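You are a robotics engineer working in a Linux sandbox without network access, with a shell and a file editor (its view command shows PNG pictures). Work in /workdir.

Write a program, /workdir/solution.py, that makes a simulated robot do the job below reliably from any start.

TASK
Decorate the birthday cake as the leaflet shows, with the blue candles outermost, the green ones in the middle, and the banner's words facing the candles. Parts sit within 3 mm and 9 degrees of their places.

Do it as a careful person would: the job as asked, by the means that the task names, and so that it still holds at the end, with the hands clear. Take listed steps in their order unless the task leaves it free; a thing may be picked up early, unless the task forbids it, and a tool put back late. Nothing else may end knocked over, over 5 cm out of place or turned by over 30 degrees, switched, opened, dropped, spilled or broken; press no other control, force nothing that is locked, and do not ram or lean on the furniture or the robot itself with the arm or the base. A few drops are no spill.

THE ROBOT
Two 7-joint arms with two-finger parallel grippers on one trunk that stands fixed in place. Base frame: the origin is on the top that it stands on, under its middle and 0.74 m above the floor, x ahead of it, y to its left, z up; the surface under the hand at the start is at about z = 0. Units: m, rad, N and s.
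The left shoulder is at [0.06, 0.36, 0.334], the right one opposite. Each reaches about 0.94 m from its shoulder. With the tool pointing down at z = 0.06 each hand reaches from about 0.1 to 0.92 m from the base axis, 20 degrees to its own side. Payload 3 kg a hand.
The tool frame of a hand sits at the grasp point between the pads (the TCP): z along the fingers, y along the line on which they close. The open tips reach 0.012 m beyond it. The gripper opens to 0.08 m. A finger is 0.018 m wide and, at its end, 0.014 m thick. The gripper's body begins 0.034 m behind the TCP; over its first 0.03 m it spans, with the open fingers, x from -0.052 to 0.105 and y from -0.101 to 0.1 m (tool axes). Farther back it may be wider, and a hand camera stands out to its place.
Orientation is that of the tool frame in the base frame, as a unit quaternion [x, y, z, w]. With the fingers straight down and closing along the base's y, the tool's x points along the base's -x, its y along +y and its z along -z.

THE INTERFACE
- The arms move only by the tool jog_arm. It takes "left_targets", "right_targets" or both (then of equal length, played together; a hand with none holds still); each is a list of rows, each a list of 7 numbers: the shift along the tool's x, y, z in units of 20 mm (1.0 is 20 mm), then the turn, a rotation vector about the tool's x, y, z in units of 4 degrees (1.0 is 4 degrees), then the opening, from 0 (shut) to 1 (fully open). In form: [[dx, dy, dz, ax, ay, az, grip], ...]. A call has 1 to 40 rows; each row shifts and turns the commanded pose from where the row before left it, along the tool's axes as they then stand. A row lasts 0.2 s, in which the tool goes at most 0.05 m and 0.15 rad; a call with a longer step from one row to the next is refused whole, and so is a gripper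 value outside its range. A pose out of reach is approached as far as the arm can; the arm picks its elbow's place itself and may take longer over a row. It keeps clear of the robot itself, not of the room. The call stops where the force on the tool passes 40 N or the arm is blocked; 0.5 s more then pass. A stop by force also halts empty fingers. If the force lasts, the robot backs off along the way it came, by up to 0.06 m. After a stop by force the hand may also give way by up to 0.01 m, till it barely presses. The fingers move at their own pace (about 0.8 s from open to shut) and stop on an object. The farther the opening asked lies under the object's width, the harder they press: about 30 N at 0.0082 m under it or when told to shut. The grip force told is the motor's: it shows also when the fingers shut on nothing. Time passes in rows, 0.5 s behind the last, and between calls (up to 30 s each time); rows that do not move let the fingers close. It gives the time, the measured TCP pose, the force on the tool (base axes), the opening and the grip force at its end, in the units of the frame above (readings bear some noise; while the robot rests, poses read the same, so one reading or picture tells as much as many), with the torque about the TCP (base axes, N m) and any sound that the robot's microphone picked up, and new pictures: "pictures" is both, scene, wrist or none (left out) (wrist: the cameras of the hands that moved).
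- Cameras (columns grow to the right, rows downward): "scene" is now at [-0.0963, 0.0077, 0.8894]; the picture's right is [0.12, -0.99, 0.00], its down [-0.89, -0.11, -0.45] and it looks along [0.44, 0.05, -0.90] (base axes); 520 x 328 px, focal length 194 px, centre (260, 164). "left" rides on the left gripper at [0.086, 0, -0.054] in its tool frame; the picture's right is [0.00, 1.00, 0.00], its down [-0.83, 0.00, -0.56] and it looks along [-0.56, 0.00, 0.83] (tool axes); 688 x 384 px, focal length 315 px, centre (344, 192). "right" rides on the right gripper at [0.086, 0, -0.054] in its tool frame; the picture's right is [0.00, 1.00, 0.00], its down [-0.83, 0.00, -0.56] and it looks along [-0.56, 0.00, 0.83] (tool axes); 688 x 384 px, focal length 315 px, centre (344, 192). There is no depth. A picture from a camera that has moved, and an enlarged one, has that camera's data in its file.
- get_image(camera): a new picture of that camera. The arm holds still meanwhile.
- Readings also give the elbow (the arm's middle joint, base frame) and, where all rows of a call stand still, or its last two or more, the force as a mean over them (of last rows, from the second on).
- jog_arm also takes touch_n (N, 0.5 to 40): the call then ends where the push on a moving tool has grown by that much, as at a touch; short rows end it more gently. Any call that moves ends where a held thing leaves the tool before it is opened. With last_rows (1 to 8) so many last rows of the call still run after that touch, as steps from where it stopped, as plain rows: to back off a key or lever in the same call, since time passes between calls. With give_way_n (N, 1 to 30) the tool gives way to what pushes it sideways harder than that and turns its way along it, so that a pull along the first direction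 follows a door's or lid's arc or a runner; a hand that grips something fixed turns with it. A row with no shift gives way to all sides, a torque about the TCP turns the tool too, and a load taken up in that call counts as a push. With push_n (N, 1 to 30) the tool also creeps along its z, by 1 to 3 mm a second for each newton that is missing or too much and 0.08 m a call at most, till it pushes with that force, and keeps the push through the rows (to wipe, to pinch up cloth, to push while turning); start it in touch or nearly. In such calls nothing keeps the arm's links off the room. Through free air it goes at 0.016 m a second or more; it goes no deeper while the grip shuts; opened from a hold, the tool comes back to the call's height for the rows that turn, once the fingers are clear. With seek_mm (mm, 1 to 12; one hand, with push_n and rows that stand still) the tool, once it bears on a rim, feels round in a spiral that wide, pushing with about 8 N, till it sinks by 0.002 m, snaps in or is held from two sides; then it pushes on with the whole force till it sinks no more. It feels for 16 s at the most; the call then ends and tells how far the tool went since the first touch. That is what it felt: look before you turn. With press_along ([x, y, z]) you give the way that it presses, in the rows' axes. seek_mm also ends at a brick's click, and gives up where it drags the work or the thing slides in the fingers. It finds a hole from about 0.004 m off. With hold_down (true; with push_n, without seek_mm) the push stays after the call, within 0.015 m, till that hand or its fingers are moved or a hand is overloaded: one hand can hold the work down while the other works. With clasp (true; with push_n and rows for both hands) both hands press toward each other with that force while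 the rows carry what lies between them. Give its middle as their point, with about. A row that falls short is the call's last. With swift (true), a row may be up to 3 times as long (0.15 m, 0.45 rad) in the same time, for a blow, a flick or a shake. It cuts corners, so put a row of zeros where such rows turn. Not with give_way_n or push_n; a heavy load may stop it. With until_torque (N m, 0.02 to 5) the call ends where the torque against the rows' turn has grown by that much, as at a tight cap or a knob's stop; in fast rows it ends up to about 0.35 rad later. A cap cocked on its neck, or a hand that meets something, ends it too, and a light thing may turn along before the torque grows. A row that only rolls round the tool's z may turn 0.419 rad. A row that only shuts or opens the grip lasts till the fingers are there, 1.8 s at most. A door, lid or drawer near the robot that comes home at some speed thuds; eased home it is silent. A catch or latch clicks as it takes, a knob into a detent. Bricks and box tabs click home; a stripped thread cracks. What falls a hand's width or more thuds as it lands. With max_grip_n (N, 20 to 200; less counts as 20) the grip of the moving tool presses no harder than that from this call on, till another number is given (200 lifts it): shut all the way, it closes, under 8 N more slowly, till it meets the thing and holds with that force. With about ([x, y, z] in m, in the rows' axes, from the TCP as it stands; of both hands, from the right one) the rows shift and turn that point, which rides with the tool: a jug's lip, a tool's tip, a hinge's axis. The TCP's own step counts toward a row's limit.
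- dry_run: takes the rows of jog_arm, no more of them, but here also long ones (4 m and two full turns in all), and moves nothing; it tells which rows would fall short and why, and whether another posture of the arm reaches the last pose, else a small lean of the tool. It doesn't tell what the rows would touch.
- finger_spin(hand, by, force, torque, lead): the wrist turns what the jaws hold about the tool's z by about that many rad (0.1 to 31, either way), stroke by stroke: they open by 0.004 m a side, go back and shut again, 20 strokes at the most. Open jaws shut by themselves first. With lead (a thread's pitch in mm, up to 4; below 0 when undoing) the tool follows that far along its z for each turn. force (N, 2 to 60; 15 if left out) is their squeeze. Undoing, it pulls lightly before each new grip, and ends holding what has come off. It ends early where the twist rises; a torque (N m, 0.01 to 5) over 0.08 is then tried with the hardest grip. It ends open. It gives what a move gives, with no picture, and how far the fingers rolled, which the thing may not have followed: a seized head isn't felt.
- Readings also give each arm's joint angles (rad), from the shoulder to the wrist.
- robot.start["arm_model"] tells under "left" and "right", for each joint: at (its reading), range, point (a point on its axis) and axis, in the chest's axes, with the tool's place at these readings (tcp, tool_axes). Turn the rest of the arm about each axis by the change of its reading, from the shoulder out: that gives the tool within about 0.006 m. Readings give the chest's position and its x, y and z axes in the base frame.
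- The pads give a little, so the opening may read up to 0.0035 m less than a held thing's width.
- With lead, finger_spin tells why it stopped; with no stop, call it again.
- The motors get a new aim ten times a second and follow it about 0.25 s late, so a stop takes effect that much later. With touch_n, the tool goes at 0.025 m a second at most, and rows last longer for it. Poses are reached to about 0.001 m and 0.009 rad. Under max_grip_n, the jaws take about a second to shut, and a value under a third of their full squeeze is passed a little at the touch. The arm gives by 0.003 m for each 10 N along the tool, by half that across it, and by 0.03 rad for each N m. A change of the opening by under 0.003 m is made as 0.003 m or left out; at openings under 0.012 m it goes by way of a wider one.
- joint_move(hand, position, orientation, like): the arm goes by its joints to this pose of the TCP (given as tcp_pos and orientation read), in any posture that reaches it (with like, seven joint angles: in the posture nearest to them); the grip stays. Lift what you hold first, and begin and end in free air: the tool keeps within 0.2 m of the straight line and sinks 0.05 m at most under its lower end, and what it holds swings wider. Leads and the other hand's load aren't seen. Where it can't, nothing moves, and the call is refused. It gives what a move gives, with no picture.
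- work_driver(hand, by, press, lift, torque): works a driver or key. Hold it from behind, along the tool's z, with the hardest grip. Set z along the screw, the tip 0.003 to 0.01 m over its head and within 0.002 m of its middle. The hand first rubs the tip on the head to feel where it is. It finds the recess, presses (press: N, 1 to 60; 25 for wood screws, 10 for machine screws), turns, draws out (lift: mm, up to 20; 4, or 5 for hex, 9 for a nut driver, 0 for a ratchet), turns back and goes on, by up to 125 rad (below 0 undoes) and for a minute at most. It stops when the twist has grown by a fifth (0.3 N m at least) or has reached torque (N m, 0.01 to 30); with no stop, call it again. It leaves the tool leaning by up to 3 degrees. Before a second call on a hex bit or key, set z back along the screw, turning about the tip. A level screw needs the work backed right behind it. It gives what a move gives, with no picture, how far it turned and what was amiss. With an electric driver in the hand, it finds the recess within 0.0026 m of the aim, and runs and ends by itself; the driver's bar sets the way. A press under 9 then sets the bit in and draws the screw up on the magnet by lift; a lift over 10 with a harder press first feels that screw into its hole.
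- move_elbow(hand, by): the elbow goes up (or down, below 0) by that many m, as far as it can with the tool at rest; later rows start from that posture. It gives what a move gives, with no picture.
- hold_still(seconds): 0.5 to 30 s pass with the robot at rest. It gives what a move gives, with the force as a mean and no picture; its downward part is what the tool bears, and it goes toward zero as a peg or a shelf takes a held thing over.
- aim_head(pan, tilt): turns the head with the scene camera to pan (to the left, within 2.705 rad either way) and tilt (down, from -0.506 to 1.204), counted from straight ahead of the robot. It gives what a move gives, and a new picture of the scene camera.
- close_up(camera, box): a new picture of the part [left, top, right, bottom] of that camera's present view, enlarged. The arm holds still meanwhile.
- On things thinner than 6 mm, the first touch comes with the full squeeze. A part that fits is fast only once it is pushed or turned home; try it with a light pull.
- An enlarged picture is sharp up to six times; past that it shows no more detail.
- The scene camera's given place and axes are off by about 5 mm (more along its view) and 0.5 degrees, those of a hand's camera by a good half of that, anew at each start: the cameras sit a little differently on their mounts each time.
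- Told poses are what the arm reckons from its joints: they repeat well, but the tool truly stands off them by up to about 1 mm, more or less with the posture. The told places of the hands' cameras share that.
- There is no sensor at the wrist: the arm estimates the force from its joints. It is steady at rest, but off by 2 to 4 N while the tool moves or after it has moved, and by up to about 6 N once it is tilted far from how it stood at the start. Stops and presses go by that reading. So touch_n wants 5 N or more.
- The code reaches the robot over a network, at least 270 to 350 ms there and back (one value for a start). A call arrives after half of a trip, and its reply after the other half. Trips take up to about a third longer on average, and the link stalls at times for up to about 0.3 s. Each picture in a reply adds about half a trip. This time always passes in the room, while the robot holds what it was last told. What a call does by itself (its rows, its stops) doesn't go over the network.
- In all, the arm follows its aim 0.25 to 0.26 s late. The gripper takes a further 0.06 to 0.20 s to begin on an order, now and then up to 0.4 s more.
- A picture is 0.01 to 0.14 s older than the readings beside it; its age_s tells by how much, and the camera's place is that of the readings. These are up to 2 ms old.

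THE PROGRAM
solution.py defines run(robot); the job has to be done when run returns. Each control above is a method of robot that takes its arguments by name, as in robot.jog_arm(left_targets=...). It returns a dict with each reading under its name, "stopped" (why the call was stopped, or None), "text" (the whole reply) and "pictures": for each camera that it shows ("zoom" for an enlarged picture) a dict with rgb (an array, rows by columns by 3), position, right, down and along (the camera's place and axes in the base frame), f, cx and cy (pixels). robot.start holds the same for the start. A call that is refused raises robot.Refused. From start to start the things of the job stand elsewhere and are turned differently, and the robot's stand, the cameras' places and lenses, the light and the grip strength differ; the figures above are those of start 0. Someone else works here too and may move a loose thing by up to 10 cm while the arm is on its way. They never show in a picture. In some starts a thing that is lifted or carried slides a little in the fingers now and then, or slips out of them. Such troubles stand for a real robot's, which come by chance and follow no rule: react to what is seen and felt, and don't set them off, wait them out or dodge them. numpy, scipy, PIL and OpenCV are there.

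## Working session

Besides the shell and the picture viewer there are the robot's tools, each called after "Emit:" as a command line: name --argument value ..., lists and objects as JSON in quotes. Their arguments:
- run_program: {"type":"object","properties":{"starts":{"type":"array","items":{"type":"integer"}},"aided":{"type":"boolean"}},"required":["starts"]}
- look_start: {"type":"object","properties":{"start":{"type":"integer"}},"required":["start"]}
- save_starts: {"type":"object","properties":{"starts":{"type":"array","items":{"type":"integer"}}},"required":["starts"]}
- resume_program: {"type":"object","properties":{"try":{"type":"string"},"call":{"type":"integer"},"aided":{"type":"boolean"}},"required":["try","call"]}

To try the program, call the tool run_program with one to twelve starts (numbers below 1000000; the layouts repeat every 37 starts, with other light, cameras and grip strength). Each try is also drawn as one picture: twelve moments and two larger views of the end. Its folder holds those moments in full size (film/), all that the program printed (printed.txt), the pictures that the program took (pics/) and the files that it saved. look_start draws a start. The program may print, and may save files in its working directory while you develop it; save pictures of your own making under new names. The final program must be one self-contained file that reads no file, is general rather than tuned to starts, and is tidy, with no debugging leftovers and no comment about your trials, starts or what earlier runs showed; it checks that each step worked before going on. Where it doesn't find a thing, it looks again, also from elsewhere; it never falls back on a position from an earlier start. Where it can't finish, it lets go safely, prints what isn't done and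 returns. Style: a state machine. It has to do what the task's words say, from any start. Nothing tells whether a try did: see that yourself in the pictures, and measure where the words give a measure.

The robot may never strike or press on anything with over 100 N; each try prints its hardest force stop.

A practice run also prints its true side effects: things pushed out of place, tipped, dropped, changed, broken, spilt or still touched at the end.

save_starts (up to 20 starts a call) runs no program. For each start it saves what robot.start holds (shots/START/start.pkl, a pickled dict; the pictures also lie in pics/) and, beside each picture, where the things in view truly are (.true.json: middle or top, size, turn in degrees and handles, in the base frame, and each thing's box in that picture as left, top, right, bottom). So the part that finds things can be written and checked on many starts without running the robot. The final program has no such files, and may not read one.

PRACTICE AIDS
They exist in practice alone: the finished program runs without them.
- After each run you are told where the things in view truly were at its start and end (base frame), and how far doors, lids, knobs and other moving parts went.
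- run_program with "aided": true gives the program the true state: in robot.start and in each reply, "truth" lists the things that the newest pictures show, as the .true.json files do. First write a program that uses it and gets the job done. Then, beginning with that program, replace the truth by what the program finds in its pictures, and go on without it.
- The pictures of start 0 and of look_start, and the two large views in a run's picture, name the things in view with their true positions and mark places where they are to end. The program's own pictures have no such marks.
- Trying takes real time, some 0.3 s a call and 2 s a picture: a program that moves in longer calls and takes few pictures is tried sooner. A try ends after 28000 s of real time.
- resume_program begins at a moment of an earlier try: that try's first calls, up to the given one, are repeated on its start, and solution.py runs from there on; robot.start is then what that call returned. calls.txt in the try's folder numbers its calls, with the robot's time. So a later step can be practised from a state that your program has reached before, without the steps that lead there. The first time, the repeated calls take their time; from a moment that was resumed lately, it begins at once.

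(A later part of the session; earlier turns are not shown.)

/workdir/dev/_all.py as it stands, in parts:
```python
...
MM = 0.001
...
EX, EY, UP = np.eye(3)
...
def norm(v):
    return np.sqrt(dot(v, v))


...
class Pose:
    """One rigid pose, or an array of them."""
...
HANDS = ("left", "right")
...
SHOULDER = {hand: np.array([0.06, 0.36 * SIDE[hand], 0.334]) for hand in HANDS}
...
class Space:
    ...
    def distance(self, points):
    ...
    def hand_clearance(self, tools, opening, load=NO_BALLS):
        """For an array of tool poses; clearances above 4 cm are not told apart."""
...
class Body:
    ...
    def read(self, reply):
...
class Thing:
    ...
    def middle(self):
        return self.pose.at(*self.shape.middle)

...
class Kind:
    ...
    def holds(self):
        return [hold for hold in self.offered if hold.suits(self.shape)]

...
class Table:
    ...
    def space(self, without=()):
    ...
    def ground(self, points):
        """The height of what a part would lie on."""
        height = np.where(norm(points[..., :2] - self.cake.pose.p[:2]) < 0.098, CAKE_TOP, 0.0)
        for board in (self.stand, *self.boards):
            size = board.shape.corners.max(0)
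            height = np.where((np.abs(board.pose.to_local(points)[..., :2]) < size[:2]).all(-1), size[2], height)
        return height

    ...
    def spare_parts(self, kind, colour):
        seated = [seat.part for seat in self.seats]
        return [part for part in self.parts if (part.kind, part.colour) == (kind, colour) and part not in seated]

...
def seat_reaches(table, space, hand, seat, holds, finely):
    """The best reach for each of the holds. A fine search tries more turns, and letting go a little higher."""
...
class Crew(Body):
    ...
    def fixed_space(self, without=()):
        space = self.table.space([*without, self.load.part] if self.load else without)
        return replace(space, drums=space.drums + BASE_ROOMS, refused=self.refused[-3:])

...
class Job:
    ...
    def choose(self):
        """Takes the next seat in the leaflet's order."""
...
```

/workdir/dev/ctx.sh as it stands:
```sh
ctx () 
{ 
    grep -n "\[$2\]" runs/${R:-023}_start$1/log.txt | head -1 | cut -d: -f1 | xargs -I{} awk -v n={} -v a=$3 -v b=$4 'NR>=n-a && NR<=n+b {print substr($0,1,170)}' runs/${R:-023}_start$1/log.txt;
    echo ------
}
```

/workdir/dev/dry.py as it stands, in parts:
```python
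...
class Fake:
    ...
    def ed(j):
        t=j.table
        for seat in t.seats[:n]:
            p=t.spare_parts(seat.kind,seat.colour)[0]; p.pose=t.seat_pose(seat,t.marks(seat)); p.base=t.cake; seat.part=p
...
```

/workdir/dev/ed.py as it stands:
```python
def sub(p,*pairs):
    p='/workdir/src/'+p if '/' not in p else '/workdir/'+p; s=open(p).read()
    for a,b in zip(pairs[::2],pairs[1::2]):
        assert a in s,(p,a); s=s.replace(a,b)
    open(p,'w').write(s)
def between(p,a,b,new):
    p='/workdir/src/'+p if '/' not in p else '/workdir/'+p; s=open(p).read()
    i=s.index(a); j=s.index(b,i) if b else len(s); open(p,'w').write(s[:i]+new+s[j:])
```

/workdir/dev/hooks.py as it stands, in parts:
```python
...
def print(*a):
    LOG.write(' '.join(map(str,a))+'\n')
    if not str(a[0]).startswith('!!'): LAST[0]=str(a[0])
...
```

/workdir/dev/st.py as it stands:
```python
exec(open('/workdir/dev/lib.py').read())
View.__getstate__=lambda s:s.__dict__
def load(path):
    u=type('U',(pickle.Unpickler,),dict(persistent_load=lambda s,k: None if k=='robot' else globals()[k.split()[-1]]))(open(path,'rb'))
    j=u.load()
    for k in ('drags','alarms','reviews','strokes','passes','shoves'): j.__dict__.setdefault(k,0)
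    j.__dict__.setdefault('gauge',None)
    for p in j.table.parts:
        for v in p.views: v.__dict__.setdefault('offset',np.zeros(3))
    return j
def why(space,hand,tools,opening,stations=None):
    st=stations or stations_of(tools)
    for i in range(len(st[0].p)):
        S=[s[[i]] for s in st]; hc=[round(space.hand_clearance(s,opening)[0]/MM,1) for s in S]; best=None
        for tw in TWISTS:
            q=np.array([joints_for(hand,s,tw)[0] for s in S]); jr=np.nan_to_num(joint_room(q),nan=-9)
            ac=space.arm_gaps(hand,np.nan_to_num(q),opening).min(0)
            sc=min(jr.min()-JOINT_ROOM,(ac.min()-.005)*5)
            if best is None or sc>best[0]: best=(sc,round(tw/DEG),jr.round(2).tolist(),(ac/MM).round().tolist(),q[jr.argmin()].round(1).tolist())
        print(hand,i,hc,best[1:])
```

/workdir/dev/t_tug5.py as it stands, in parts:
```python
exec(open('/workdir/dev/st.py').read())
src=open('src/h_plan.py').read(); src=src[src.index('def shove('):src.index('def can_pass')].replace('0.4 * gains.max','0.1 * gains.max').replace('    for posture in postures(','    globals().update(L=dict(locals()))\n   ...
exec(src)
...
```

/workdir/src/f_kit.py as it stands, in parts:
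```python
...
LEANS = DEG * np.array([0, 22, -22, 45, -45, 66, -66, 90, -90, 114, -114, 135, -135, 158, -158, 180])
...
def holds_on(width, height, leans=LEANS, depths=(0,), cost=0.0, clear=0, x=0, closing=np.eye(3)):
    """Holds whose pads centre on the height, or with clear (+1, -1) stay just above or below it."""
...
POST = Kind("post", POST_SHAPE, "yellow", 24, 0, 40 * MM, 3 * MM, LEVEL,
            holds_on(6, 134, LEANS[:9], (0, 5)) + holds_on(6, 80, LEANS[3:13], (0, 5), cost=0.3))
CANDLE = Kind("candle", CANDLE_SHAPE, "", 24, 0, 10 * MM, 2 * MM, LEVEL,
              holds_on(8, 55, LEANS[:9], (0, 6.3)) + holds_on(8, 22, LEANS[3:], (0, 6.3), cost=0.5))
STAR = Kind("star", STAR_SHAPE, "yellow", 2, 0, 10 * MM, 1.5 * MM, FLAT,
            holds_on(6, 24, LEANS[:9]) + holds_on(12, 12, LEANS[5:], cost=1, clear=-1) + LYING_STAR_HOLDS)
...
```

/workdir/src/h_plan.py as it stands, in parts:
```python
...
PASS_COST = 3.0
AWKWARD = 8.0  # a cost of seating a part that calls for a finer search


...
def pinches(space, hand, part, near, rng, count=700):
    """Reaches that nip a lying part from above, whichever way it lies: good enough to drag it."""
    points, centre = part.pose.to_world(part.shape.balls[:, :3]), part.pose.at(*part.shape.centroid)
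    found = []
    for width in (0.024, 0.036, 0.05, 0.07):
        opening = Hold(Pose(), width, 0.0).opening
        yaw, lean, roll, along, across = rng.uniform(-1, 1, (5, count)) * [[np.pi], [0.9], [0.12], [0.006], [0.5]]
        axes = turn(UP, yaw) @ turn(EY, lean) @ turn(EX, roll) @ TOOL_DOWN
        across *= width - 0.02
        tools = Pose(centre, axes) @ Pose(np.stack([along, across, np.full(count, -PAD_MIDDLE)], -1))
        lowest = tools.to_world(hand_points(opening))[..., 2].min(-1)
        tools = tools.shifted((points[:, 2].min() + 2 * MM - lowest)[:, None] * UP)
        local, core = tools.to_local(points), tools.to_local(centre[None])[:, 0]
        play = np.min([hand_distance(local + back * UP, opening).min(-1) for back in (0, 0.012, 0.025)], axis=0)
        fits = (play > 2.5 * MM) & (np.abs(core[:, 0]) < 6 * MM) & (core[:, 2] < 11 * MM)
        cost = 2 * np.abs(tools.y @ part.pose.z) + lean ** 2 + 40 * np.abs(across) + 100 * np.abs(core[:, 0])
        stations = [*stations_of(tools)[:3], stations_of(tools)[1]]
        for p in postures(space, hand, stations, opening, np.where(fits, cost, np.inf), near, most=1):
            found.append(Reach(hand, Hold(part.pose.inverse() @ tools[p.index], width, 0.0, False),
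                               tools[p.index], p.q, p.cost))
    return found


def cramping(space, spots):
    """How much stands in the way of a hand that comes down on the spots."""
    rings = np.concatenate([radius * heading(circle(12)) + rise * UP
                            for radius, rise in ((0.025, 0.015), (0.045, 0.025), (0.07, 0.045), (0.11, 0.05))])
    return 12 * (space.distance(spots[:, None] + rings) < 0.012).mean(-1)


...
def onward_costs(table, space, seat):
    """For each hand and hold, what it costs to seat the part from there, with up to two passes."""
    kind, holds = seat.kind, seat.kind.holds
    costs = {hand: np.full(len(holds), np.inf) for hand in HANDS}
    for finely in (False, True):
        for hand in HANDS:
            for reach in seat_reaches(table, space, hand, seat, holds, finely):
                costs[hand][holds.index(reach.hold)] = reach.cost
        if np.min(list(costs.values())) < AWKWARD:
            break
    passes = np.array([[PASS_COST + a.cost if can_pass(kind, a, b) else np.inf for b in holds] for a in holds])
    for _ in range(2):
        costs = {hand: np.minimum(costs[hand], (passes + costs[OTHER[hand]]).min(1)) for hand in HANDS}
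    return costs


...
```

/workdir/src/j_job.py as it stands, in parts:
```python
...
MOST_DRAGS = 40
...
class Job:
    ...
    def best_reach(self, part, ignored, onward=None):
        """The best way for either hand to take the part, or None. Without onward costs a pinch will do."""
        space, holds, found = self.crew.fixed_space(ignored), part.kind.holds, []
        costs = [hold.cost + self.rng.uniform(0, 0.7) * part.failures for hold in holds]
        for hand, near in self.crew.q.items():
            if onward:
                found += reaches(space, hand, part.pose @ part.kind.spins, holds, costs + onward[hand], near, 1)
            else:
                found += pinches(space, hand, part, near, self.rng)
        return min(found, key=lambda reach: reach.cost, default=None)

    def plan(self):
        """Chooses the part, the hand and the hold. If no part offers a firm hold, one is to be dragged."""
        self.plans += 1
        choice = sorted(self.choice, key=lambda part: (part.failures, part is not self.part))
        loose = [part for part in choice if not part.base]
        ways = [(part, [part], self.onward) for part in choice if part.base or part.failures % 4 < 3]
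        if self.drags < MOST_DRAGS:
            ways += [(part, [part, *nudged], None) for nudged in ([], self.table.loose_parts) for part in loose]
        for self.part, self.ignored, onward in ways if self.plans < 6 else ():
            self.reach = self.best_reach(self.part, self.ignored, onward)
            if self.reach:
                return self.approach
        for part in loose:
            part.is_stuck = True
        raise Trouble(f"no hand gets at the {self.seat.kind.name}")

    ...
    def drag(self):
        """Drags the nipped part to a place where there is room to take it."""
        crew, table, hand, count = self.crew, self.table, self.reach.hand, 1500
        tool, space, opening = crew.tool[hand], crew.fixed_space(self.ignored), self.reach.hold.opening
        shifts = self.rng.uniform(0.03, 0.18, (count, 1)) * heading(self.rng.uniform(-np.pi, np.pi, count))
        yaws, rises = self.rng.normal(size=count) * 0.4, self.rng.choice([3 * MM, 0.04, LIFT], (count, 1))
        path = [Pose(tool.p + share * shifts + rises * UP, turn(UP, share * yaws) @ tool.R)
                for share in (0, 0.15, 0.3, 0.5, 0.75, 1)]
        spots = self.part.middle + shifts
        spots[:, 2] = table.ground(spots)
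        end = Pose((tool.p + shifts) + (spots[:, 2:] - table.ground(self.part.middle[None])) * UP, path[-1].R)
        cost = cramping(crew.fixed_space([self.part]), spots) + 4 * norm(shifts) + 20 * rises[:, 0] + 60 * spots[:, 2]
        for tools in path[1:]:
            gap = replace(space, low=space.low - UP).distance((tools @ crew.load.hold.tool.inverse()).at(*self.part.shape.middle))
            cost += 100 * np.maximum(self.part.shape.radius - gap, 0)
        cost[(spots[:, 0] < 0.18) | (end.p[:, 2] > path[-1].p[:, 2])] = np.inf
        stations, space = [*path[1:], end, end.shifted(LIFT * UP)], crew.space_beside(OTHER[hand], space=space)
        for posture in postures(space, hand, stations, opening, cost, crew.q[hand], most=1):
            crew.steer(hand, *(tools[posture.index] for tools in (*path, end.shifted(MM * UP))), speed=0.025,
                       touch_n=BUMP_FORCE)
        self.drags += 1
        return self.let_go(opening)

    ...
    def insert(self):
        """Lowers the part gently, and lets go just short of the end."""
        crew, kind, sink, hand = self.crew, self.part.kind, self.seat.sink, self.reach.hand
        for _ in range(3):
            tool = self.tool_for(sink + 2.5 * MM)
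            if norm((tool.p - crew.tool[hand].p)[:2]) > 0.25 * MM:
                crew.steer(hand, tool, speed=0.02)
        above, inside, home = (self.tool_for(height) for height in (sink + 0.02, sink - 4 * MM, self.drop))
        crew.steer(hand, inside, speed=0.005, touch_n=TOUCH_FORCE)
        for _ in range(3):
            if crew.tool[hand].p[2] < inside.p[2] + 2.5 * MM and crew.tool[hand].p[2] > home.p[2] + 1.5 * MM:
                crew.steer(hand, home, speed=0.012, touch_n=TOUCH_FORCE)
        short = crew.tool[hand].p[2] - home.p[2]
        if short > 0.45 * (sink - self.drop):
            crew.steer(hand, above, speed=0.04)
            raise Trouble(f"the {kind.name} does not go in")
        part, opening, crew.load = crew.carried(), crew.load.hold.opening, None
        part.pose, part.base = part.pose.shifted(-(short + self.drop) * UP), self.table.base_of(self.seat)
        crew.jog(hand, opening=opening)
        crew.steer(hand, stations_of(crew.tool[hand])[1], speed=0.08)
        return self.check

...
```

```bash
cd /workdir; cat > /tmp/e1.py <<'EOF'
exec(open('/workdir/dev/ed.py').read())
sub('h_plan.py',
'''"""For each hand and hold, what it costs to seat the part from there, with up to two passes."""''',
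'''"""For each hand and hold, what it costs to seat the part from there, with up to three passes."""''',
'for finely in (False, True):','for finely in (seat.failures > 0, True):',
'''    for _ in range(2):
        costs = {hand: np.minimum''','''    for _ in range(3):
        costs = {hand: np.minimum''',
'''        fits = (play > 2.5 * MM) & (np.abs(core[:, 0]) < 6 * MM) & (core[:, 2] < 11 * MM)
''','''        fits = (play > 2.5 * MM) & (np.abs(core[:, 0]) < 6 * MM) & (core[:, 2] < 11 * MM)
        for shut in np.arange(0.01, opening, 0.02):
            fits &= space.hand_clearance(tools, shut) > 0
''',
'''    return 12 * (space.distance(spots[:, None] + rings) < 0.012).mean(-1)
''','''    to_shoulder = np.min([norm((spots - shoulder)[:, :2]) for shoulder in SHOULDER.values()], axis=0)
    return 12 * (space.distance(spots[:, None] + rings) < 0.012).mean(-1) + 20 * np.maximum(0.27 - to_shoulder, 0)
''')
sub('f_kit.py',
'''            holds_on(6, 134, LEANS[:9], (0, 5)) + holds_on(6, 80, LEANS[3:13], (0, 5), cost=0.3))''',
'''            holds_on(6, 134, LEANS[:9], (0, 5)) + holds_on(6, 80, LEANS[3:13], (0, 5), cost=0.3)
            + holds_on(6, 45, LEANS[7:11], cost=1))''',
'''              holds_on(8, 55, LEANS[:9], (0, 6.3)) + holds_on(8, 22, LEANS[3:], (0, 6.3), cost=0.5))''',
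'''              holds_on(8, 55, LEANS[:9], (0, 6.3)) + holds_on(8, 22, LEANS[3:], (0, 6.3), cost=0.5)
              + holds_on(8, 38, LEANS[5:11], cost=1))''')
sub('j_job.py',
'''        costs = [hold.cost + self.rng.uniform(0, 0.7) * part.failures for hold in holds]
''','''        costs = np.array([hold.cost + self.rng.uniform(0, 0.7) * part.failures for hold in holds])
''',
'''        if self.drags < MOST_DRAGS:
''','''        if self.seat.failures > 1:
            ways += [(part, [part], dict.fromkeys(HANDS, 0.0)) for part in choice if part.base]
        if self.drags < MOST_DRAGS:
''',
'''self.rng.uniform(0.03, 0.18, (count, 1))''','''self.rng.uniform(0.03, 0.3, (count, 1))''',
'''for share in (0, 0.15, 0.3, 0.5, 0.75, 1)]''','''for share in (0, 0.08, 0.16, 0.28, 0.42, 0.6, 0.8, 1)]''',
'''        spots[:, 2] = table.ground(spots)
        end = Pose((tool.p + shifts) + (spots[:, 2:] - table.ground(self.part.middle[None])) * UP, path[-1].R)
        cost = cramping(crew.fixed_space([self.part]), spots) + 4 * norm(shifts) + 20 * rises[:, 0] + 60 * spots[:, 2]
''','''        end = Pose(tool.p + shifts - table.ground(self.part.middle[None]) * UP, path[-1].R)
        cost = cramping(crew.fixed_space([self.part]), spots) + 4 * norm(shifts) + 20 * rises[:, 0]
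''',
'''        spots = self.part.middle + shifts
''','''        spots = (self.part.middle + shifts) * (1, 1, 0)
''',
'''        cost[(spots[:, 0] < 0.18) | (end.p[:, 2] > path[-1].p[:, 2])] = np.inf
''','''        cost[(spots[:, 0] < 0.1) | (table.ground(spots) > 0)] = np.inf
''','hand, count = self.crew, self.table, self.reach.hand, 1500','hand, count = self.crew, self.table, self.reach.hand, 2500')
EOF
python /tmp/e1.py; ls runs/023_start78/states | tail -20 | tr '\n' ' '; ls runs/023_start92/states | tr '\n' ' '; timeout 550 dev/dd.sh 023_start78@0741:0:6 023_start92@0705:0:1
```

```text
0238_choose.pkl 0270_choose.pkl 0340_choose.pkl 0371_choose.pkl 0422_trouble.pkl 0497_choose.pkl 0549_choose.pkl 0602_choose.pkl 0648_choose.pkl 0688_choose.pkl 0701_choose.pkl 0704_choose.pkl 0741_choose.pkl 0741_trouble.pkl 0748_choose.pkl 0748_trouble.pkl 0755_choose.pkl 0755_trouble.pkl 0762_choose.pkl 0762_trouble.pkl 0027_choose.pkl 0032_choose.pkl 0074_choose.pkl 0122_choose.pkl 0169_choose.pkl 0268_choose.pkl 0298_choose.pkl 0328_trouble.pkl 0350_trouble.pkl 0376_choose.pkl 0407_choose.pkl 0436_choose.pkl 0486_choose.pkl 0532_choose.pkl 0580_choose.pkl 0626_choose.pkl 0640_choose.pkl 0686_choose.pkl 0705_choose.pkl 0720_choose.pkl 0723_choose.pkl 0737_choose.pkl 0751_choose.pkl 0751_trouble.pkl 0760_choose.pkl 0760_trouble.pkl 0769_trouble.pkl 0776_choose.pkl 0785_choose.pkl 0785_trouble.pkl 0794_choose.pkl 0794_trouble.pkl 0803_choose.pkl 0803_trouble.pkl 0812_trouble.pkl 0819_choose.pkl 0828_choose.pkl 0828_trouble.pkl 0837_choose.pkl 0837_trouble.pkl 0846_choose.pkl 0846_trouble.pkl 0855_trouble.pkl 0862_choose.pkl 0871_trouble.pkl seed 023_start78@0741 lay -1 yaw 0 done 20 cpu 72 passes 6 moves 64 {'choose': 36, 'hand_over': 8, 'align': 10}
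    T 1 candle(-68.6, -18.4):hand_over:no hand finds a hold that brings the candle to its seat
    N 3 poor view fit_seated check candle  [ 35. 132.  60.] right 8 45.1 (-50.2, -50.2)
    N 1 jog clearance align candle  -1.3
seed 023_start92@0705 lay -1 yaw -90 done 14 cpu 174 passes 3 moves 27 {'choose': 92, 'plan': 32, 'carry': 12, 'rake': 22}
    T 1 candle h(68.6, -18.4):plan:no hand gets at the candle holder
    N 1 raked candle holder [ 154. -639.    37.]
    N 1 dragged candle holder  0
```

```bash
cd /workdir; export OMP_NUM_THREADS=1; (V=1 timeout 500 python dev/dry.py 023_start78@0741:0:2 > /tmp/a.txt 2>&1 &  V=1 timeout 500 python dev/dry.py 023_start92@0705:0:1 > /tmp/b.txt 2>&1; wait); cut -c1-150 /tmp/a.txt; cut -c1-150 /tmp/b.txt
```

```text
choose the blue candle at (-68.6, -18.4) mm 
plan the blue candle at (-68.6, -18.4) mm 
approach the blue candle at (-68.6, -18.4) mm ('right', 8, 22, np.float64(16.6))
carry the blue candle at (-68.6, -18.4) mm 
hand_over the blue candle at (-68.6, -18.4) mm 
carry the blue candle at (-68.6, -18.4) mm 
hand_over the blue candle at (-68.6, -18.4) mm 
carry the blue candle at (-68.6, -18.4) mm 
hand_over the blue candle at (-68.6, -18.4) mm 
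carry the blue candle at (-68.6, -18.4) mm 
hand_over the blue candle at (-68.6, -18.4) mm 
carry the blue candle at (-68.6, -18.4) mm 
hand_over the blue candle at (-68.6, -18.4) mm 
!! no hand finds a hold that brings the candle to its seat
recover the blue candle at (-68.6, -18.4) mm 
carry the blue candle at (-68.6, -18.4) mm 
hand_over the blue candle at (-68.6, -18.4) mm 
carry the blue candle at (-68.6, -18.4) mm 
align the blue candle at (-68.6, -18.4) mm ('left', 8, 3, np.float64(3.7))
insert the blue candle at (-68.6, -18.4) mm 
check the blue candle at (-68.6, -18.4) mm 
choose the blue candle at (-68.6, -18.4) mm 
plan the yellow candle at (-50.2, -50.2) mm 
approach the yellow candle at (-50.2, -50.2) mm ('right', 8, 45, np.float64(3.7))
carry the yellow candle at (-50.2, -50.2) mm 
align the yellow candle at (-50.2, -50.2) mm ('right', 8, 45, np.float64(3.6))
insert the yellow candle at (-50.2, -50.2) mm 
check the yellow candle at (-50.2, -50.2) mm 
    poor view fit_seated check candle [ 35. 132.  60.] right 8 45.1 (-50.2, -50.2)
seed 023_start78@0741 lay -1 yaw 0 done 16 cpu 48 passes 6 moves 34 {'choose': 15, 'hand_over': 12}
    T 1 candle(-68.6, -18.4):hand_over:no hand finds a hold that brings the candle to its seat
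    N 1 poor view fit_seated check candle  [ 35. 132.  60.] right 8 45.1 (-50.2, -50.2)
choose the white candle holder at (68.6, -18.4) mm 
plan the white candle holder at (68.6, -18.4) mm 
!! no hand gets at the candle holder
recover the white candle holder at (68.6, -18.4) mm 
choose the white candle holder at (68.6, -18.4) mm 
plan the green candle in the stand 
approach the green candle in the stand ('right', 8, 22, np.float64(0.7))
carry the green candle in the stand 
rake the green candle in the stand 
    raked candle holder [ 154. -639.   37.]
carry the green candle in the stand 
align the green candle in the stand ('right', 8, 24, np.float64(0.1))
insert the green candle in the stand 
check the green candle in the stand 
choose the green candle in the stand 
plan the white candle holder at (68.6, -18.4) mm 
approach the white candle holder at (68.6, -18.4) mm ('right', 50, 85, np.float64(1.5))
drag the white candle holder at (68.6, -18.4) mm 
    dragged candle holder 0
choose the white candle holder at (68.6, -18.4) mm 
plan the white candle holder at (68.6, -18.4) mm 
approach the white candle holder at (68.6, -18.4) mm ('right', 4, 135, np.float64(6.9))
carry the white candle holder at (68.6, -18.4) mm 
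hand_over the white candle holder at (68.6, -18.4) mm 
carry the white candle holder at (68.6, -18.4) mm 
hand_over the white candle holder at (68.6, -18.4) mm 
carry the white candle holder at (68.6, -18.4) mm 
hand_over the white candle holder at (68.6, -18.4) mm 
carry the white candle holder at (68.6, -18.4) mm 
align the white candle holder at (68.6, -18.4) mm ('left', 14, 2, np.float64(3.0))
insert the white candle holder at (68.6, -18.4) mm 
check the white candle holder at (68.6, -18.4) mm 
seed 023_start92@0705 lay -1 yaw -90 done 14 cpu 167 passes 3 moves 27 {'choose': 81, 'plan': 32, 'carry': 13, 'rake': 25}
    T 1 candle h(68.6, -18.4):plan:no hand gets at the candle holder
    N 1 raked candle holder [ 154. -639.    37.]
    N 1 dragged candle holder  0
```

```bash
cd /workdir; export OMP_NUM_THREADS=1; cat > /tmp/t1.py <<'EOF'
exec(open('/workdir/dev/st.py').read())
import time,glob
for run in sys.argv[1:]:
  for f in sorted(glob.glob(f'/workdir/runs/023_start{run}/states/*choose.pkl'))[::4]:
    j=load(f); t=j.table
    o=[s for s in t.seats if not s.part]
    if not o: continue
    seat=o[0]; sp=j.crew.fixed_space(t.spare_parts(seat.kind,seat.colour)); r=[]
    for fine in (False,True):
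        t0=time.process_time(); c={h:seat_reaches(t,sp,h,seat,seat.kind.holds,fine) for h in HANDS}
        r.append((round(time.process_time()-t0,1),[(len(v),round(v[0].cost,1) if v else None) for v in c.values()]))
    print(run,seat.kind.name,r,flush=True)
EOF
(timeout 500 python /tmp/t1.py 78 75 > /tmp/a.txt 2>&1 & timeout 500 python /tmp/t1.py 77 92 > /tmp/b.txt 2>&1; wait); sed 's/np.float64//g' /tmp/a.txt /tmp/b.txt
```

```text
78 rose [(2.0, [(4, (0.3)), (1, (1.4))]), (10.4, [(4, (0.3)), (1, (1.4))])]
78 rose [(1.6, [(4, (0.3)), (1, (1.6))]), (11.4, [(5, (0.3)), (1, (1.6))])]
78 banner [(1.5, [(39, (0.5)), (19, (0.5))]), (2.5, [(51, (0.5)), (29, (0.5))])]
78 candle holder [(3.8, [(2, (4.6)), (0, None)]), (35.3, [(11, (3.1)), (2, (4.1))])]
78 candle holder [(5.4, [(18, (0.9)), (20, (1.0))]), (31.0, [(23, (0.9)), (20, (1.0))])]
78 candle [(5.8, [(2, (4.3)), (0, None)]), (48.3, [(2, (4.8)), (1, (4.0))])]
75 rose [(2.4, [(4, (0.2)), (4, (0.3))]), (11.8, [(4, (0.2)), (4, (0.3))])]
75 post [(6.8, [(26, (0.1)), (26, (0.1))]), (27.5, [(26, (0.1)), (26, (0.1))])]
75 candle holder [(4.4, [(19, (0.3)), (22, (0.4))]), (26.5, [(21, (0.2)), (23, (0.4))])]
75 candle holder [(4.3, [(21, (0.5)), (21, (0.4))]), (30.1, [(23, (0.3)), (23, (0.3))])]
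75 candle holder [(5.7, [(21, (1.0)), (21, (1.0))]), (28.2, [(23, (0.4)), (23, (0.5))])]
75 candle holder [(6.2, [(23, (0.8)), (23, (0.5))]), (30.2, [(23, (0.6)), (23, (0.4))])]
75 candle [(5.2, [(17, (0.1)), (31, (0.1))]), (35.3, [(19, (0.1)), (32, (0.1))])]
75 candle [(5.6, [(30, (0.0)), (29, (0.0))]), (34.9, [(31, (0.0)), (31, (0.0))])]
77 rose [(1.9, [(4, (0.3)), (4, (0.2))]), (9.0, [(4, (0.3)), (4, (0.2))])]
77 post [(4.2, [(19, (0.2)), (20, (0.1))]), (22.8, [(22, (0.2)), (20, (0.1))])]
77 candle holder [(5.2, [(22, (0.3)), (22, (0.5))]), (26.4, [(25, (0.2)), (25, (0.5))])]
77 candle holder [(5.5, [(23, (0.5)), (19, (0.4))]), (29.4, [(23, (0.4)), (23, (0.3))])]
77 candle holder [(5.6, [(18, (1.6)), (16, (1.6))]), (45.6, [(25, (1.5)), (19, (1.5))])]
77 candle [(8.2, [(31, (0.1)), (14, (0.0))]), (47.2, [(32, (0.1)), (18, (0.0))])]
92 rose [(1.9, [(4, (0.2)), (3, (0.3))]), (10.0, [(4, (0.2)), (3, (0.3))])]
92 post [(5.0, [(28, (0.1)), (28, (0.0))]), (19.1, [(28, (0.1)), (28, (0.0))])]
92 star [(0.6, [(2, (0.8)), (14, (0.1))]), (1.1, [(2, (0.8)), (14, (0.1))])]
92 candle holder [(5.1, [(11, (0.9)), (2, (2.0))]), (40.7, [(19, (0.8)), (7, (1.9))])]
92 candle holder [(4.2, [(0, None), (12, (1.3))]), (30.9, [(17, (3.2)), (17, (1.2))])]
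92 candle holder [(2.9, [(0, None), (12, (1.6))]), (33.3, [(17, (3.6)), (17, (1.3))])]
92 candle holder [(4.9, [(0, None), (12, (2.3))]), (40.9, [(17, (4.6)), (17, (1.9))])]
92 candle holder [(4.5, [(0, None), (12, (2.8))]), (37.3, [(17, (4.3)), (18, (2.8))])]
```

```bash
cd /workdir; cat > /tmp/e1.py <<'EOF'
exec(open('/workdir/dev/ed.py').read())
between('h_plan.py','    for finely in (seat.failures > 0, True):','    passes = np.array(','''    for hand in HANDS:
        found = seat_reaches(table, space, hand, seat, holds, False)
        if seat.failures or len(found) < len(holds) / 4:
            found = seat_reaches(table, space, hand, seat, holds, True)
        for reach in found:
            costs[hand][holds.index(reach.hold)] = reach.cost
''')
sub('h_plan.py','''AWKWARD = 8.0  # a cost of seating a part that calls for a finer search
''','')
EOF
python /tmp/e1.py; grep -n AWKWARD src/*.py; export OMP_NUM_THREADS=1; V=1 timeout 500 python dev/dry.py 023_start78@0741:0:1 | cut -c1-150; source dev/ctx.sh; ctx 75 597 45 22
```

```text
choose the blue candle at (-68.6, -18.4) mm 
plan the blue candle at (-68.6, -18.4) mm 
approach the blue candle at (-68.6, -18.4) mm ('right', 8, 66, np.float64(6.0))
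carry the blue candle at (-68.6, -18.4) mm 
align the blue candle at (-68.6, -18.4) mm ('right', 8, 66, np.float64(3.2))
insert the blue candle at (-68.6, -18.4) mm 
check the blue candle at (-68.6, -18.4) mm 
seed 023_start78@0741 lay -1 yaw 0 done 15 cpu 60 passes 0 moves 9 {'choose': 53}
    [563] jog right n=1 d=[0. 0. 0.] g=0.0 open=19.5 F=[-1.3  1.5  2.7] 
== drag call=563 t=1369 real=3647 cpu=503 pics=216 seat=the white candle holder at (18.4, -68.6) mm
    [564] jog right n=31 d=[ 10.8 -59.8 -11.8] g=0.0 open=19.5 F=[-1.5  1.5  1.4] 
    [565] jog right n=1 d=[0. 0. 0.] g=60.0 open=59.4 F=[-1.2  1.7  0.7] 
    [566] jog right n=6 d=[-34.7   6.6 -71.8] g=60.0 open=59.4 F=[-1.8  0.1 -1.1] 
  fit#155 fit_loose candle holder q=0.91 sup=[0.91] seen=[125] strain=3.5 d=[0. 0. 0.] rot=0.0 at=[313.5 413.6   8. ] tilt=68.8
== choose call=568 t=1384 real=3693 cpu=512 pics=218 seat=the white candle holder at (18.4, -68.6) mm
== plan call=568 t=1384 real=3716 cpu=519 pics=218 seat=the white candle holder at (18.4, -68.6) mm
== approach call=568 t=1384 real=3748 cpu=531 pics=218 seat=the white candle holder at (18.4, -68.6) mm
  reach right w=24 lean=89 cost=1.9 at=[137.7  74.3  18.1] z=[-0.31, -0.19, -0.93]
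    [569] move right [249.5 215.6 150.6] dq=0.01 open=59.4 
    [570] move right [142.5  84.  104.7] dq=0.03 open=59.4 
    [571] move right [153.1  83.8 114.8] dq=0.04 open=59.4 
    [572] jog right n=1 d=[0. 0. 0.] g=34.0 open=33.7 F=[-3.7  0.8 -2.9] 
  fit#156 measure_part candle holder q=0.95 sup=[0.92, 0.97] seen=[106, 124] strain=0.9 d=[0.6 0.9 0.2] rot=1.1 at=[141.9  73.7   8.1] tilt=68.8
    [575] jog right n=2 d=[-19.2   4.9  45.9] g=34.0 open=33.7 F=[-2.8 -0.6 -0.3] 
  fit#157 measure_part candle holder q=0.95 sup=[0.93, 0.94, 0.97] seen=[106, 104, 124] strain=1.1 d=[0.2 0.5 0.5] rot=0.0 at=[142.2  74.2   8.2] tilt=68.8
    [577] jog right n=10 d=[-0.3  0.3 49.2] g=34.0 open=33.7 F=[-3.5  1.4 -1.1] 
    [578] jog right n=1 d=[0. 0. 0.] g=0.0 open=20.1 F=[-2.6  0.9 -1.8] 
== drag call=578 t=1426 real=3797 cpu=534 pics=221 seat=the white candle holder at (18.4, -68.6) mm
    [579] jog right n=19 d=[-52.3  42.3 -25.6] g=0.0 open=20.1 F=[-3.4 -0.2 -0.4] 
    [580] jog right n=1 d=[0. 0. 0.] g=34.0 open=34.0 F=[-2.9 -0.3 -1.7] 
    [581] jog right n=5 d=[ 29.4  -6.6 -74.1] g=34.0 open=34.0 F=[-1.5  1.5  0.4] 
  fit#158 fit_loose candle holder q=0.92 sup=[0.92] seen=[104] strain=0.7 d=[0. 0. 0.] rot=0.0 at=[184.5 132.7   8. ] tilt=69.4
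== choose call=583 t=1436 real=3834 cpu=540 pics=223 seat=the white candle holder at (18.4, -68.6) mm
== plan call=583 t=1436 real=3846 cpu=546 pics=223 seat=the white candle holder at (18.4, -68.6) mm
== approach call=583 t=1436 real=3857 cpu=551 pics=223 seat=the white candle holder at (18.4, -68.6) mm
  reach right w=14 lean=66 cost=4.0 at=[167.4 131.8  17.7] z=[0.06, 0.02, -1.0]
    [584] move right [164.5 130.8 117.6] dq=0.03 open=34.0 
    [585] jog right n=1 d=[0. 0. 0.] g=24.0 open=24.1 F=[-0.9 -0.9  1. ] 
  stay wood 16 0.56
  fit#159 refit_board board q=0.92 sup=[0.92] seen=[491] strain=1.5 d=[ 1.8  0.3 -0.5] rot=0.1 at=[344.6 202.6  14.5] tilt=0.0
  fit#160 measure_part candle holder q=0.93 sup=[0.95, 0.92] seen=[94, 103] strain=0.7 d=[0.1 0.1 0.3] rot=0.2 at=[184.6 132.8   8.2] tilt=69.2
    [588] jog right n=2 d=[ 2.6 -0.8 49.8] g=24.0 open=24.1 F=[-2.5  0.   0.7] 
  fit#161 measure_part candle holder q=0.94 sup=[0.94, 0.95, 0.92] seen=[94, 85, 103] strain=0.9 d=[-0.4  0.   0.5] rot=0.1 at=[184.5 132.9   8.3] tilt=69.1
    [590] jog right n=10 d=[ 0.7 -0.2 49.7] g=24.0 open=24.1 F=[-1.6  0.9  2. ] 
    [591] jog right n=1 d=[0. 0. 0.] g=0.0 open=12.9 F=[-1.5  0.9  1.9] 
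    [592] jog right n=8 d=[ -4.7   1.4 -79.9] g=0.0 open=12.9 F=[-1.8  0.4 -1.2] 
== carry call=592 t=1467 real=3897 cpu=553 pics=226 seat=the white candle holder at (18.4, -68.6) mm
  fit#162 measure_held candle holder q=0.94 sup=[0.94] seen=[42] strain=0.5 d=[0.4 0.1 0.5] rot=1.4 at=[183.7 132.2  88.4] tilt=70.5
== align call=593 t=1467 real=3901 cpu=554 pics=227 seat=the white candle holder at (18.4, -68.6) mm
  reach right w=14 lean=67 cost=3.2 at=[392.3 -33.2 107.6] z=[-0.43, -0.81, -0.38]
    [594] move right [238.7 115.8  90.2] dq=0.01 open=12.9 
    [595] move right [301.3 101.1 171.4] dq=0.00 open=12.9 
    [596] move right [392.3 -33.2 187.6] dq=0.02 open=12.9 
    [597] move left [415.8 528.1 510.1] dq=0.02 open=23.8 
the left camera gets no view of the seat
!! TROUBLE
== recover call=597 t=1479 real=3926 cpu=557 pics=227 seat=the white candle holder at (18.4, -68.6) mm
== survey call=597 t=1479 real=3926 cpu=557 pics=227 seat=the white candle holder at (18.4, -68.6) mm
    [598] move right [383.5 -46.7 301.7] dq=0.01 open=12.9 
    [599] move right [ 418.7 -368.6  483.3] dq=0.01 open=12.9 
    [601] move left [390.2  28.4 521.6] dq=0.02 open=23.8 
  fit#163 fit_cake hole q=0.67 sup=[0.67] seen=[1205] strain=1.7 d=[0. 0. 0.] rot=0.0 at=[333.8 -56.6 135.1] tilt=0.0
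    [604] move left [343.7 314.8 483.6] dq=0.01 open=23.8 
  fit#164 refit_board board q=0.87 sup=[0.95, 0.92, 0.58] seen=[758, 755, 337] strain=1.5 d=[-1.3  0.1  0.4] rot=0.3 at=[ 334.7 -308.3   12.4] tilt=0.0
  fit#165 other_board board q=0.90 sup=[0.74, 0.94, 0.95] seen=[455, 754, 743] strain=1.2 d=[0. 0. 0.] rot=0.0 at=[343.1 201.7  15. ] tilt=0.0
== carry call=605 t=1496 real=3975 cpu=567 pics=231 seat=the white candle holder at (18.4, -68.6) mm
  fit#166 measure_held candle holder q=0.90 sup=[0.9] seen=[42] strain=0.4 d=[ 0.4 -0.  -0.3] rot=0.0 at=[ 428.2 -368.5  465.8] tilt=36.6
== align call=606 t=1496 real=3984 cpu=568 pics=232 seat=the white candle holder at (18.4, -68.6) mm
  reach right w=14 lean=68 cost=2.9 at=[392.5 -33.7 108. ] z=[-0.36, -0.85, -0.37]
    [607] move right [ 414.2 -230.2  377.4] dq=0.10 open=12.9 
    [608] move right [392.5 -33.7 188. ] dq=0.02 open=12.9 
    [609] move left [381.4 512.8 513.1] dq=0.01 open=23.8 
the left camera gets no view of the seat
!! TROUBLE
== recover call=609 t=1510 real=4008 cpu=571 pics=232 seat=the white candle holder at (18.4, -68.6) mm
== put_down call=609 t=1510 real=4008 cpu=571 pics=232 seat=the white candle holder at (18.4, -68.6) mm
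------
```

```bash
cd /workdir; for s in 75 77 93; do grep -a -B9 "gets no view of the seat" runs/023_start$s/log.txt | grep -a "reach\|no view\|== align\|== check" | cut -c1-140; done; ls runs/023_start{75,77,93}/states | grep -v choose | tr '\n' ' '
```

```text
== align call=593 t=1467 real=3901 cpu=554 pics=227 seat=the white candle holder at (18.4, -68.6) mm
  reach right w=14 lean=67 cost=3.2 at=[392.3 -33.2 107.6] z=[-0.43, -0.81, -0.38]
the left camera gets no view of the seat
== align call=606 t=1496 real=3984 cpu=568 pics=232 seat=the white candle holder at (18.4, -68.6) mm
  reach right w=14 lean=68 cost=2.9 at=[392.5 -33.7 108. ] z=[-0.36, -0.85, -0.37]
the left camera gets no view of the seat
== align call=627 t=1558 real=4144 cpu=590 pics=238 seat=the white candle holder at (18.4, -68.6) mm
  reach right w=14 lean=69 cost=4.5 at=[392.4 -33.6 108.1] z=[-0.36, -0.86, -0.36]
the left camera gets no view of the seat
== align call=632 t=1572 real=4187 cpu=596 pics=239 seat=the white candle holder at (18.4, -68.6) mm
  reach right w=14 lean=68 cost=4.5 at=[392.3 -33.4 107.7] z=[-0.43, -0.82, -0.37]
the left camera gets no view of the seat
== align call=635 t=1578 real=4207 cpu=599 pics=240 seat=the white candle holder at (18.4, -68.6) mm
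  reach right w=14 lean=68 cost=3.4 at=[392.3 -33.6 108. ] z=[-0.35, -0.85, -0.38]
the left camera gets no view of the seat
== align call=646 t=1604 real=4291 cpu=613 pics=245 seat=the white candle holder at (18.4, -68.6) mm
  reach right w=14 lean=67 cost=4.6 at=[391.9 -33.8 105.9] z=[-0.49, -0.78, -0.4]
the left camera gets no view of the seat
the left camera gets no view of the seat
the left camera gets no view of the seat
== align call=451 t=910 real=2363 cpu=280 pics=188 seat=the white candle holder at (-50.2, -50.2) mm
  reach left w=14 lean=69 cost=1.8 at=[360.2  58.6 105.1] z=[-0.54, 0.77, -0.35]
the right camera gets no view of the seat
== align call=456 t=928 real=2441 cpu=300 pics=189 seat=the white candle holder at (-50.2, -50.2) mm
  reach left w=14 lean=70 cost=2.4 at=[360.5  58.4 104.5] z=[-0.48, 0.81, -0.33]
the right camera gets no view of the seat
== align call=459 t=942 real=2471 cpu=306 pics=190 seat=the white candle holder at (-50.2, -50.2) mm
  reach left w=14 lean=71 cost=3.1 at=[360.6  58.5 106.2] z=[-0.48, 0.82, -0.32]
the right camera gets no view of the seat
== align call=469 t=964 real=2538 cpu=318 pics=195 seat=the white candle holder at (-50.2, -50.2) mm
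  reach left w=14 lean=71 cost=2.5 at=[361.5  59.3 104. ] z=[-0.62, 0.72, -0.32]
the right camera gets no view of the seat
the left camera gets no view of the seat
runs/023_start75/states: 0484_trouble.pkl 0543_trouble.pkl 0553_trouble.pkl 0597_trouble.pkl 0609_trouble.pkl 0631_trouble.pkl 0634_trouble.pkl 0637_trouble.pkl 0650_trouble.pkl 0751_trouble.pkl 0767_trouble.pkl  runs/023_start77/states: 0368_trouble.pkl 0391_trouble.pkl 0407_trouble.pkl 0455_trouble.pkl 0458_trouble.pkl 0461_trouble.pkl 0471_trouble.pkl  runs/023_start93/states: 0472_trouble.pkl 
```

```bash
cd /workdir; cat src/d_body.py | sed -n 1,240p | grep -n "def view_poses" -A22; grep -n "def view_poses" src/*.py
```

```text
224:def view_poses(target, eyes, rng, spread=0.7):
225-    """Tool poses that put the hand's camera at the eyes, with the target somewhere in its clear field."""
226-    count = len(eyes)
227-    ray = unit(np.stack([rng.uniform(-0.9, 0.9, count) * spread, rng.uniform(-0.6, 0.3, count) * spread,
228-                         np.ones(count)], -1))
229-    sight = unit(target - eyes)
230-    axes = turn(sight, rng.uniform(-np.pi, np.pi, count)) @ swing(ray, sight)
231-    return Pose(eyes, axes) @ CAMERA_MOUNT.inverse()
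232-
233-
src/d_body.py:224:def view_poses(target, eyes, rng, spread=0.7):
```

```bash
cd /workdir; cat > /tmp/t2.py <<'EOF'
import glob,re,ast
rows=[]
for f in sorted(glob.glob('/workdir/runs/0[12]*_start*/log.txt')):
    L=open(f,errors='ignore').read().split('\n')
    for i,l in enumerate(L):
        if l.startswith('== align') and L[i+1].startswith('  reach'):
            m=re.match(r'  reach (\w+) w=(\d+) lean=(\d+) cost=([\d.]+) at=(\[.*?\]) z=(\[.*\])',L[i+1]); z=ast.literal_eval(m[6])
            out='ok'; n=0
            for k in range(i+1,len(L)):
                if L[k].startswith('!! TROUBLE'): out=L[k-1][-32:]; break
                if L[k].startswith('== choose') or L[k].startswith('== survey'): break
                n+=' move ' in L[k]
            cross=z[1]*(1 if m[1]=='left' else -1)
            rows.append((round(cross,2),z,f.split('/')[3],l.split()[2],l.split('seat=the ')[1][:22],m[1],m[3],m[4],n,out))
print(len(rows))
for r in sorted(rows,reverse=True):
    if r[0]>.5 or (r[-1]!='ok' and r[2]>'023'): print(*r)
EOF
python /tmp/t2.py
```

```text
669
0.93 [0.1, 0.93, -0.36] 023_start74 call=580 white candle holder at left 69 2.9 5 ok
0.92 [0.1, -0.92, -0.37] 018_start42 call=798 white candle holder at right 68 2.2 3 ok
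0.92 [-0.14, -0.92, -0.37] 018_start42 call=730 white candle holder at right 68 2.1 3 ok
0.91 [0.21, -0.91, -0.36] 018_start52 call=720 white candle holder at right 69 4.7 9  -50.2) mm is not to be made out
0.91 [0.18, 0.91, -0.38] 023_start74 call=558 white candle holder at left 67 2.5 11  -50.2) mm is not to be made out
0.91 [-0.14, -0.91, -0.39] 018_start42 call=712 white candle holder at right 67 1.9 7  -50.2) mm is not to be made out
0.9 [0.21, -0.9, -0.39] 018_start52 call=698 white candle holder at right 67 3.9 10  -50.2) mm is not to be made out
0.9 [0.2, -0.9, -0.4] 018_start52 call=682 white candle holder at right 67 3.7 8  -50.2) mm is not to be made out
0.9 [-0.04, -0.9, -0.43] 023_start84 call=387 white candle holder at right 65 1.7 4 ok
0.89 [0.22, -0.89, -0.41] 018_start52 call=761 white candle holder at right 66 4.1 8  -50.2) mm is not to be made out
0.86 [-0.36, -0.86, -0.36] 023_start75 call=627 white candle holder at right 69 4.5 4  camera gets no view of the seat
0.85 [-0.35, -0.85, -0.38] 023_start75 call=635 white candle holder at right 68 3.4 2  camera gets no view of the seat
0.85 [-0.36, -0.85, -0.37] 023_start75 call=606 white candle holder at right 68 2.9 3  camera gets no view of the seat
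0.84 [-0.36, -0.84, -0.4] 018_start42 call=775 white candle holder at right 66 1.7 12  -18.4) mm is not to be made out
0.84 [-0.37, -0.84, -0.4] 018_start42 call=698 white candle holder at right 67 1.7 6  camera gets no view of the seat
0.83 [0.42, -0.83, -0.38] 018_start52 call=518 white candle holder at right 68 3.4 17 ok
0.82 [-0.43, -0.82, -0.37] 023_start75 call=632 white candle holder at right 68 4.5 2  camera gets no view of the seat
0.82 [-0.48, 0.82, -0.32] 023_start77 call=459 white candle holder at left 71 3.1 2  camera gets no view of the seat
0.81 [0.45, -0.81, -0.38] 018_start52 call=475 white candle holder at right 68 2.5 9 ded pose is now the measured one
0.81 [-0.43, -0.81, -0.38] 023_start75 call=593 white candle holder at right 67 3.2 4  camera gets no view of the seat
0.81 [-0.43, -0.81, -0.39] 023_start75 call=736 white candle holder at right 67 1.7 8  camera gets no view of the seat
0.81 [-0.44, -0.81, -0.39] 023_start75 call=752 white candle holder at right 67 2.0 8  camera gets no view of the seat
0.81 [-0.44, -0.81, -0.4] 023_start75 call=768 white candle holder at right 67 1.7 9 ok
0.81 [-0.48, 0.81, -0.33] 023_start77 call=456 white candle holder at left 70 2.4 2  camera gets no view of the seat
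0.79 [0.49, -0.79, -0.36] 018_start47 call=418 white candle holder at right 69 2.4 13  -50.2) mm is not to be made out
0.79 [-0.37, -0.79, -0.49] 023_start93 call=452 white candle holder at right 61 1.6 11  camera gets no view of the seat
0.79 [-0.48, -0.79, -0.38] 023_start93 call=473 white candle holder at right 68 2.1 9 ok
0.78 [0.49, -0.78, -0.39] 018_start47 call=606 white candle holder at right 67 3.3 9  -50.2) mm is not to be made out
0.78 [-0.49, -0.78, -0.4] 023_start75 call=646 white candle holder at right 67 4.6 4  camera gets no view of the seat
0.77 [0.49, -0.77, -0.41] 018_start47 call=584 white candle holder at right 66 2.3 9  -50.2) mm is not to be made out
0.77 [0.43, -0.77, -0.47] 017_start18 call=495 white candle holder at right 62 3.3 4 ok
0.77 [-0.54, 0.77, -0.35] 023_start77 call=451 white candle holder at left 69 1.8 4  camera gets no view of the seat
0.76 [0.47, -0.76, -0.45] 023_start82 call=356 white candle holder at right 63 3.1 7 ok
0.74 [0.47, -0.74, -0.47] 018_start47 call=398 white candle holder at right 62 2.1 9  -50.2) mm is not to be made out
0.74 [-0.15, 0.74, -0.65] 018_start44 call=434 white candle holder at left 49 2.3 10 ok
0.73 [0.08, -0.73, -0.68] 018_start42 call=299 teal banner at (0, 48) right 46 0.9 3 ok
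0.72 [-0.62, 0.72, -0.32] 023_start77 call=469 white candle holder at left 71 2.5 2  camera gets no view of the seat
0.71 [0.08, -0.71, -0.7] 018_start42 call=455 yellow star at (60, 48 right 47 0.6 3 ok
0.71 [0.04, -0.71, -0.71] 023_start84 call=768 green candle at (-18.4 right 45 1.5 9 ok
0.71 [0.03, -0.71, -0.71] 018_start43 call=914 green candle at (-18.4 right 45 2.4 6 ok
0.71 [-0.07, -0.71, -0.7] 023_start89 call=821 blue candle at (68.6,  right 45 0.5 5 ok
0.71 [-0.08, 0.71, -0.7] 013_start3 call=98 red rose at (-34, 8) m left 45 1.1 4 ok
0.7 [0.04, -0.7, -0.71] 018_start43 call=849 blue candle at (-68.6, right 45 1.5 7 ok
0.7 [0.04, -0.7, -0.71] 017_start6 call=352 white candle holder at right 45 1.9 2 ok
0.7 [-0.13, 0.7, -0.7] 023_start77 call=91 red rose at (-34, 8) m left 45 0.4 5 ok
0.67 [0.22, -0.67, -0.71] 018_start43 call=882 yellow candle at (-50. right 45 2.1 5 ok
0.65 [0.21, -0.65, -0.73] 017_start6 call=395 white candle holder at right 43 4.0 4 ok
0.65 [-0.13, 0.65, -0.75] 023_start77 call=415 white candle holder at left 41 0.3 4 ok
0.63 [-0.28, -0.63, -0.73] 018_start42 call=986 blue candle at (68.6,  right 44 0.5 4 ok
0.58 [-0.34, 0.58, -0.74] 023_start77 call=348 white candle holder at left 42 0.3 10  -18.4) mm is not to be made out
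0.57 [-0.4, 0.57, -0.72] 013_start3 call=354 white candle holder at left 44 0.9 2  camera gets no view of the seat
0.56 [-0.04, -0.56, -0.83] 023_start93 call=596 white candle holder at right 34 1.1 7 ok
0.55 [0.75, 0.55, -0.37] 018_start37 call=741 white candle holder at left 69 2.6 10 ok
0.54 [-0.36, 0.54, -0.76] 023_start77 call=369 white candle holder at left 40 0.4 12  -18.4) mm is not to be made out
0.54 [-0.39, 0.54, -0.74] 013_start3 call=358 white candle holder at left 42 0.3 1  camera gets no view of the seat
0.53 [0.05, -0.53, -0.85] 023_start92 call=463 white candle holder at right 32 0.9 6 ok
0.53 [-0.38, 0.53, -0.76] 023_start77 call=392 white candle holder at left 41 0.6 5  -18.4) mm is not to be made out
0.53 [-0.49, -0.53, -0.69] 018_start51 call=99 red rose at (-34, 8) m right 47 0.4 5 ok
0.52 [0.48, -0.52, -0.71] 023_start84 call=733 yellow candle at (-50. right 45 1.5 7 ok
0.52 [0.16, 0.52, -0.84] 023_start83 call=557 white candle holder at left 33 0.5 5 ok
0.52 [0.09, -0.52, -0.85] 023_start74 call=354 white candle holder at right 32 0.4 6 ok
0.22 [0.28, -0.22, -0.93] 023_start82 call=605 blue candle at (-68.6, right 21 0.2 7 ded pose is now the measured one
-0.0 [0.01, -0.0, -1.0] 023_start85 call=741 green candle at (-18.4 left 0 0.0 3 the candle does not go in
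-0.01 [0.0, -0.01, -1.0] 023_start78 call=397 white candle holder at left 1 6.3 7 s not come to rest over its seat
-0.34 [-0.01, 0.34, -0.94] 023_start92 call=308 teal banner at (0, 48) right 20 0.2 10 (0, 48) mm is not to be made out
-0.36 [-0.0, 0.36, -0.93] 023_start92 call=329 teal banner at (0, 48) right 21 1.2 11 (0, 48) mm is not to be made out
-0.38 [-0.0, 0.38, -0.92] 023_start84 call=246 teal banner at (0, 48) right 23 0.1 11 (0, 48) mm is not to be made out
```

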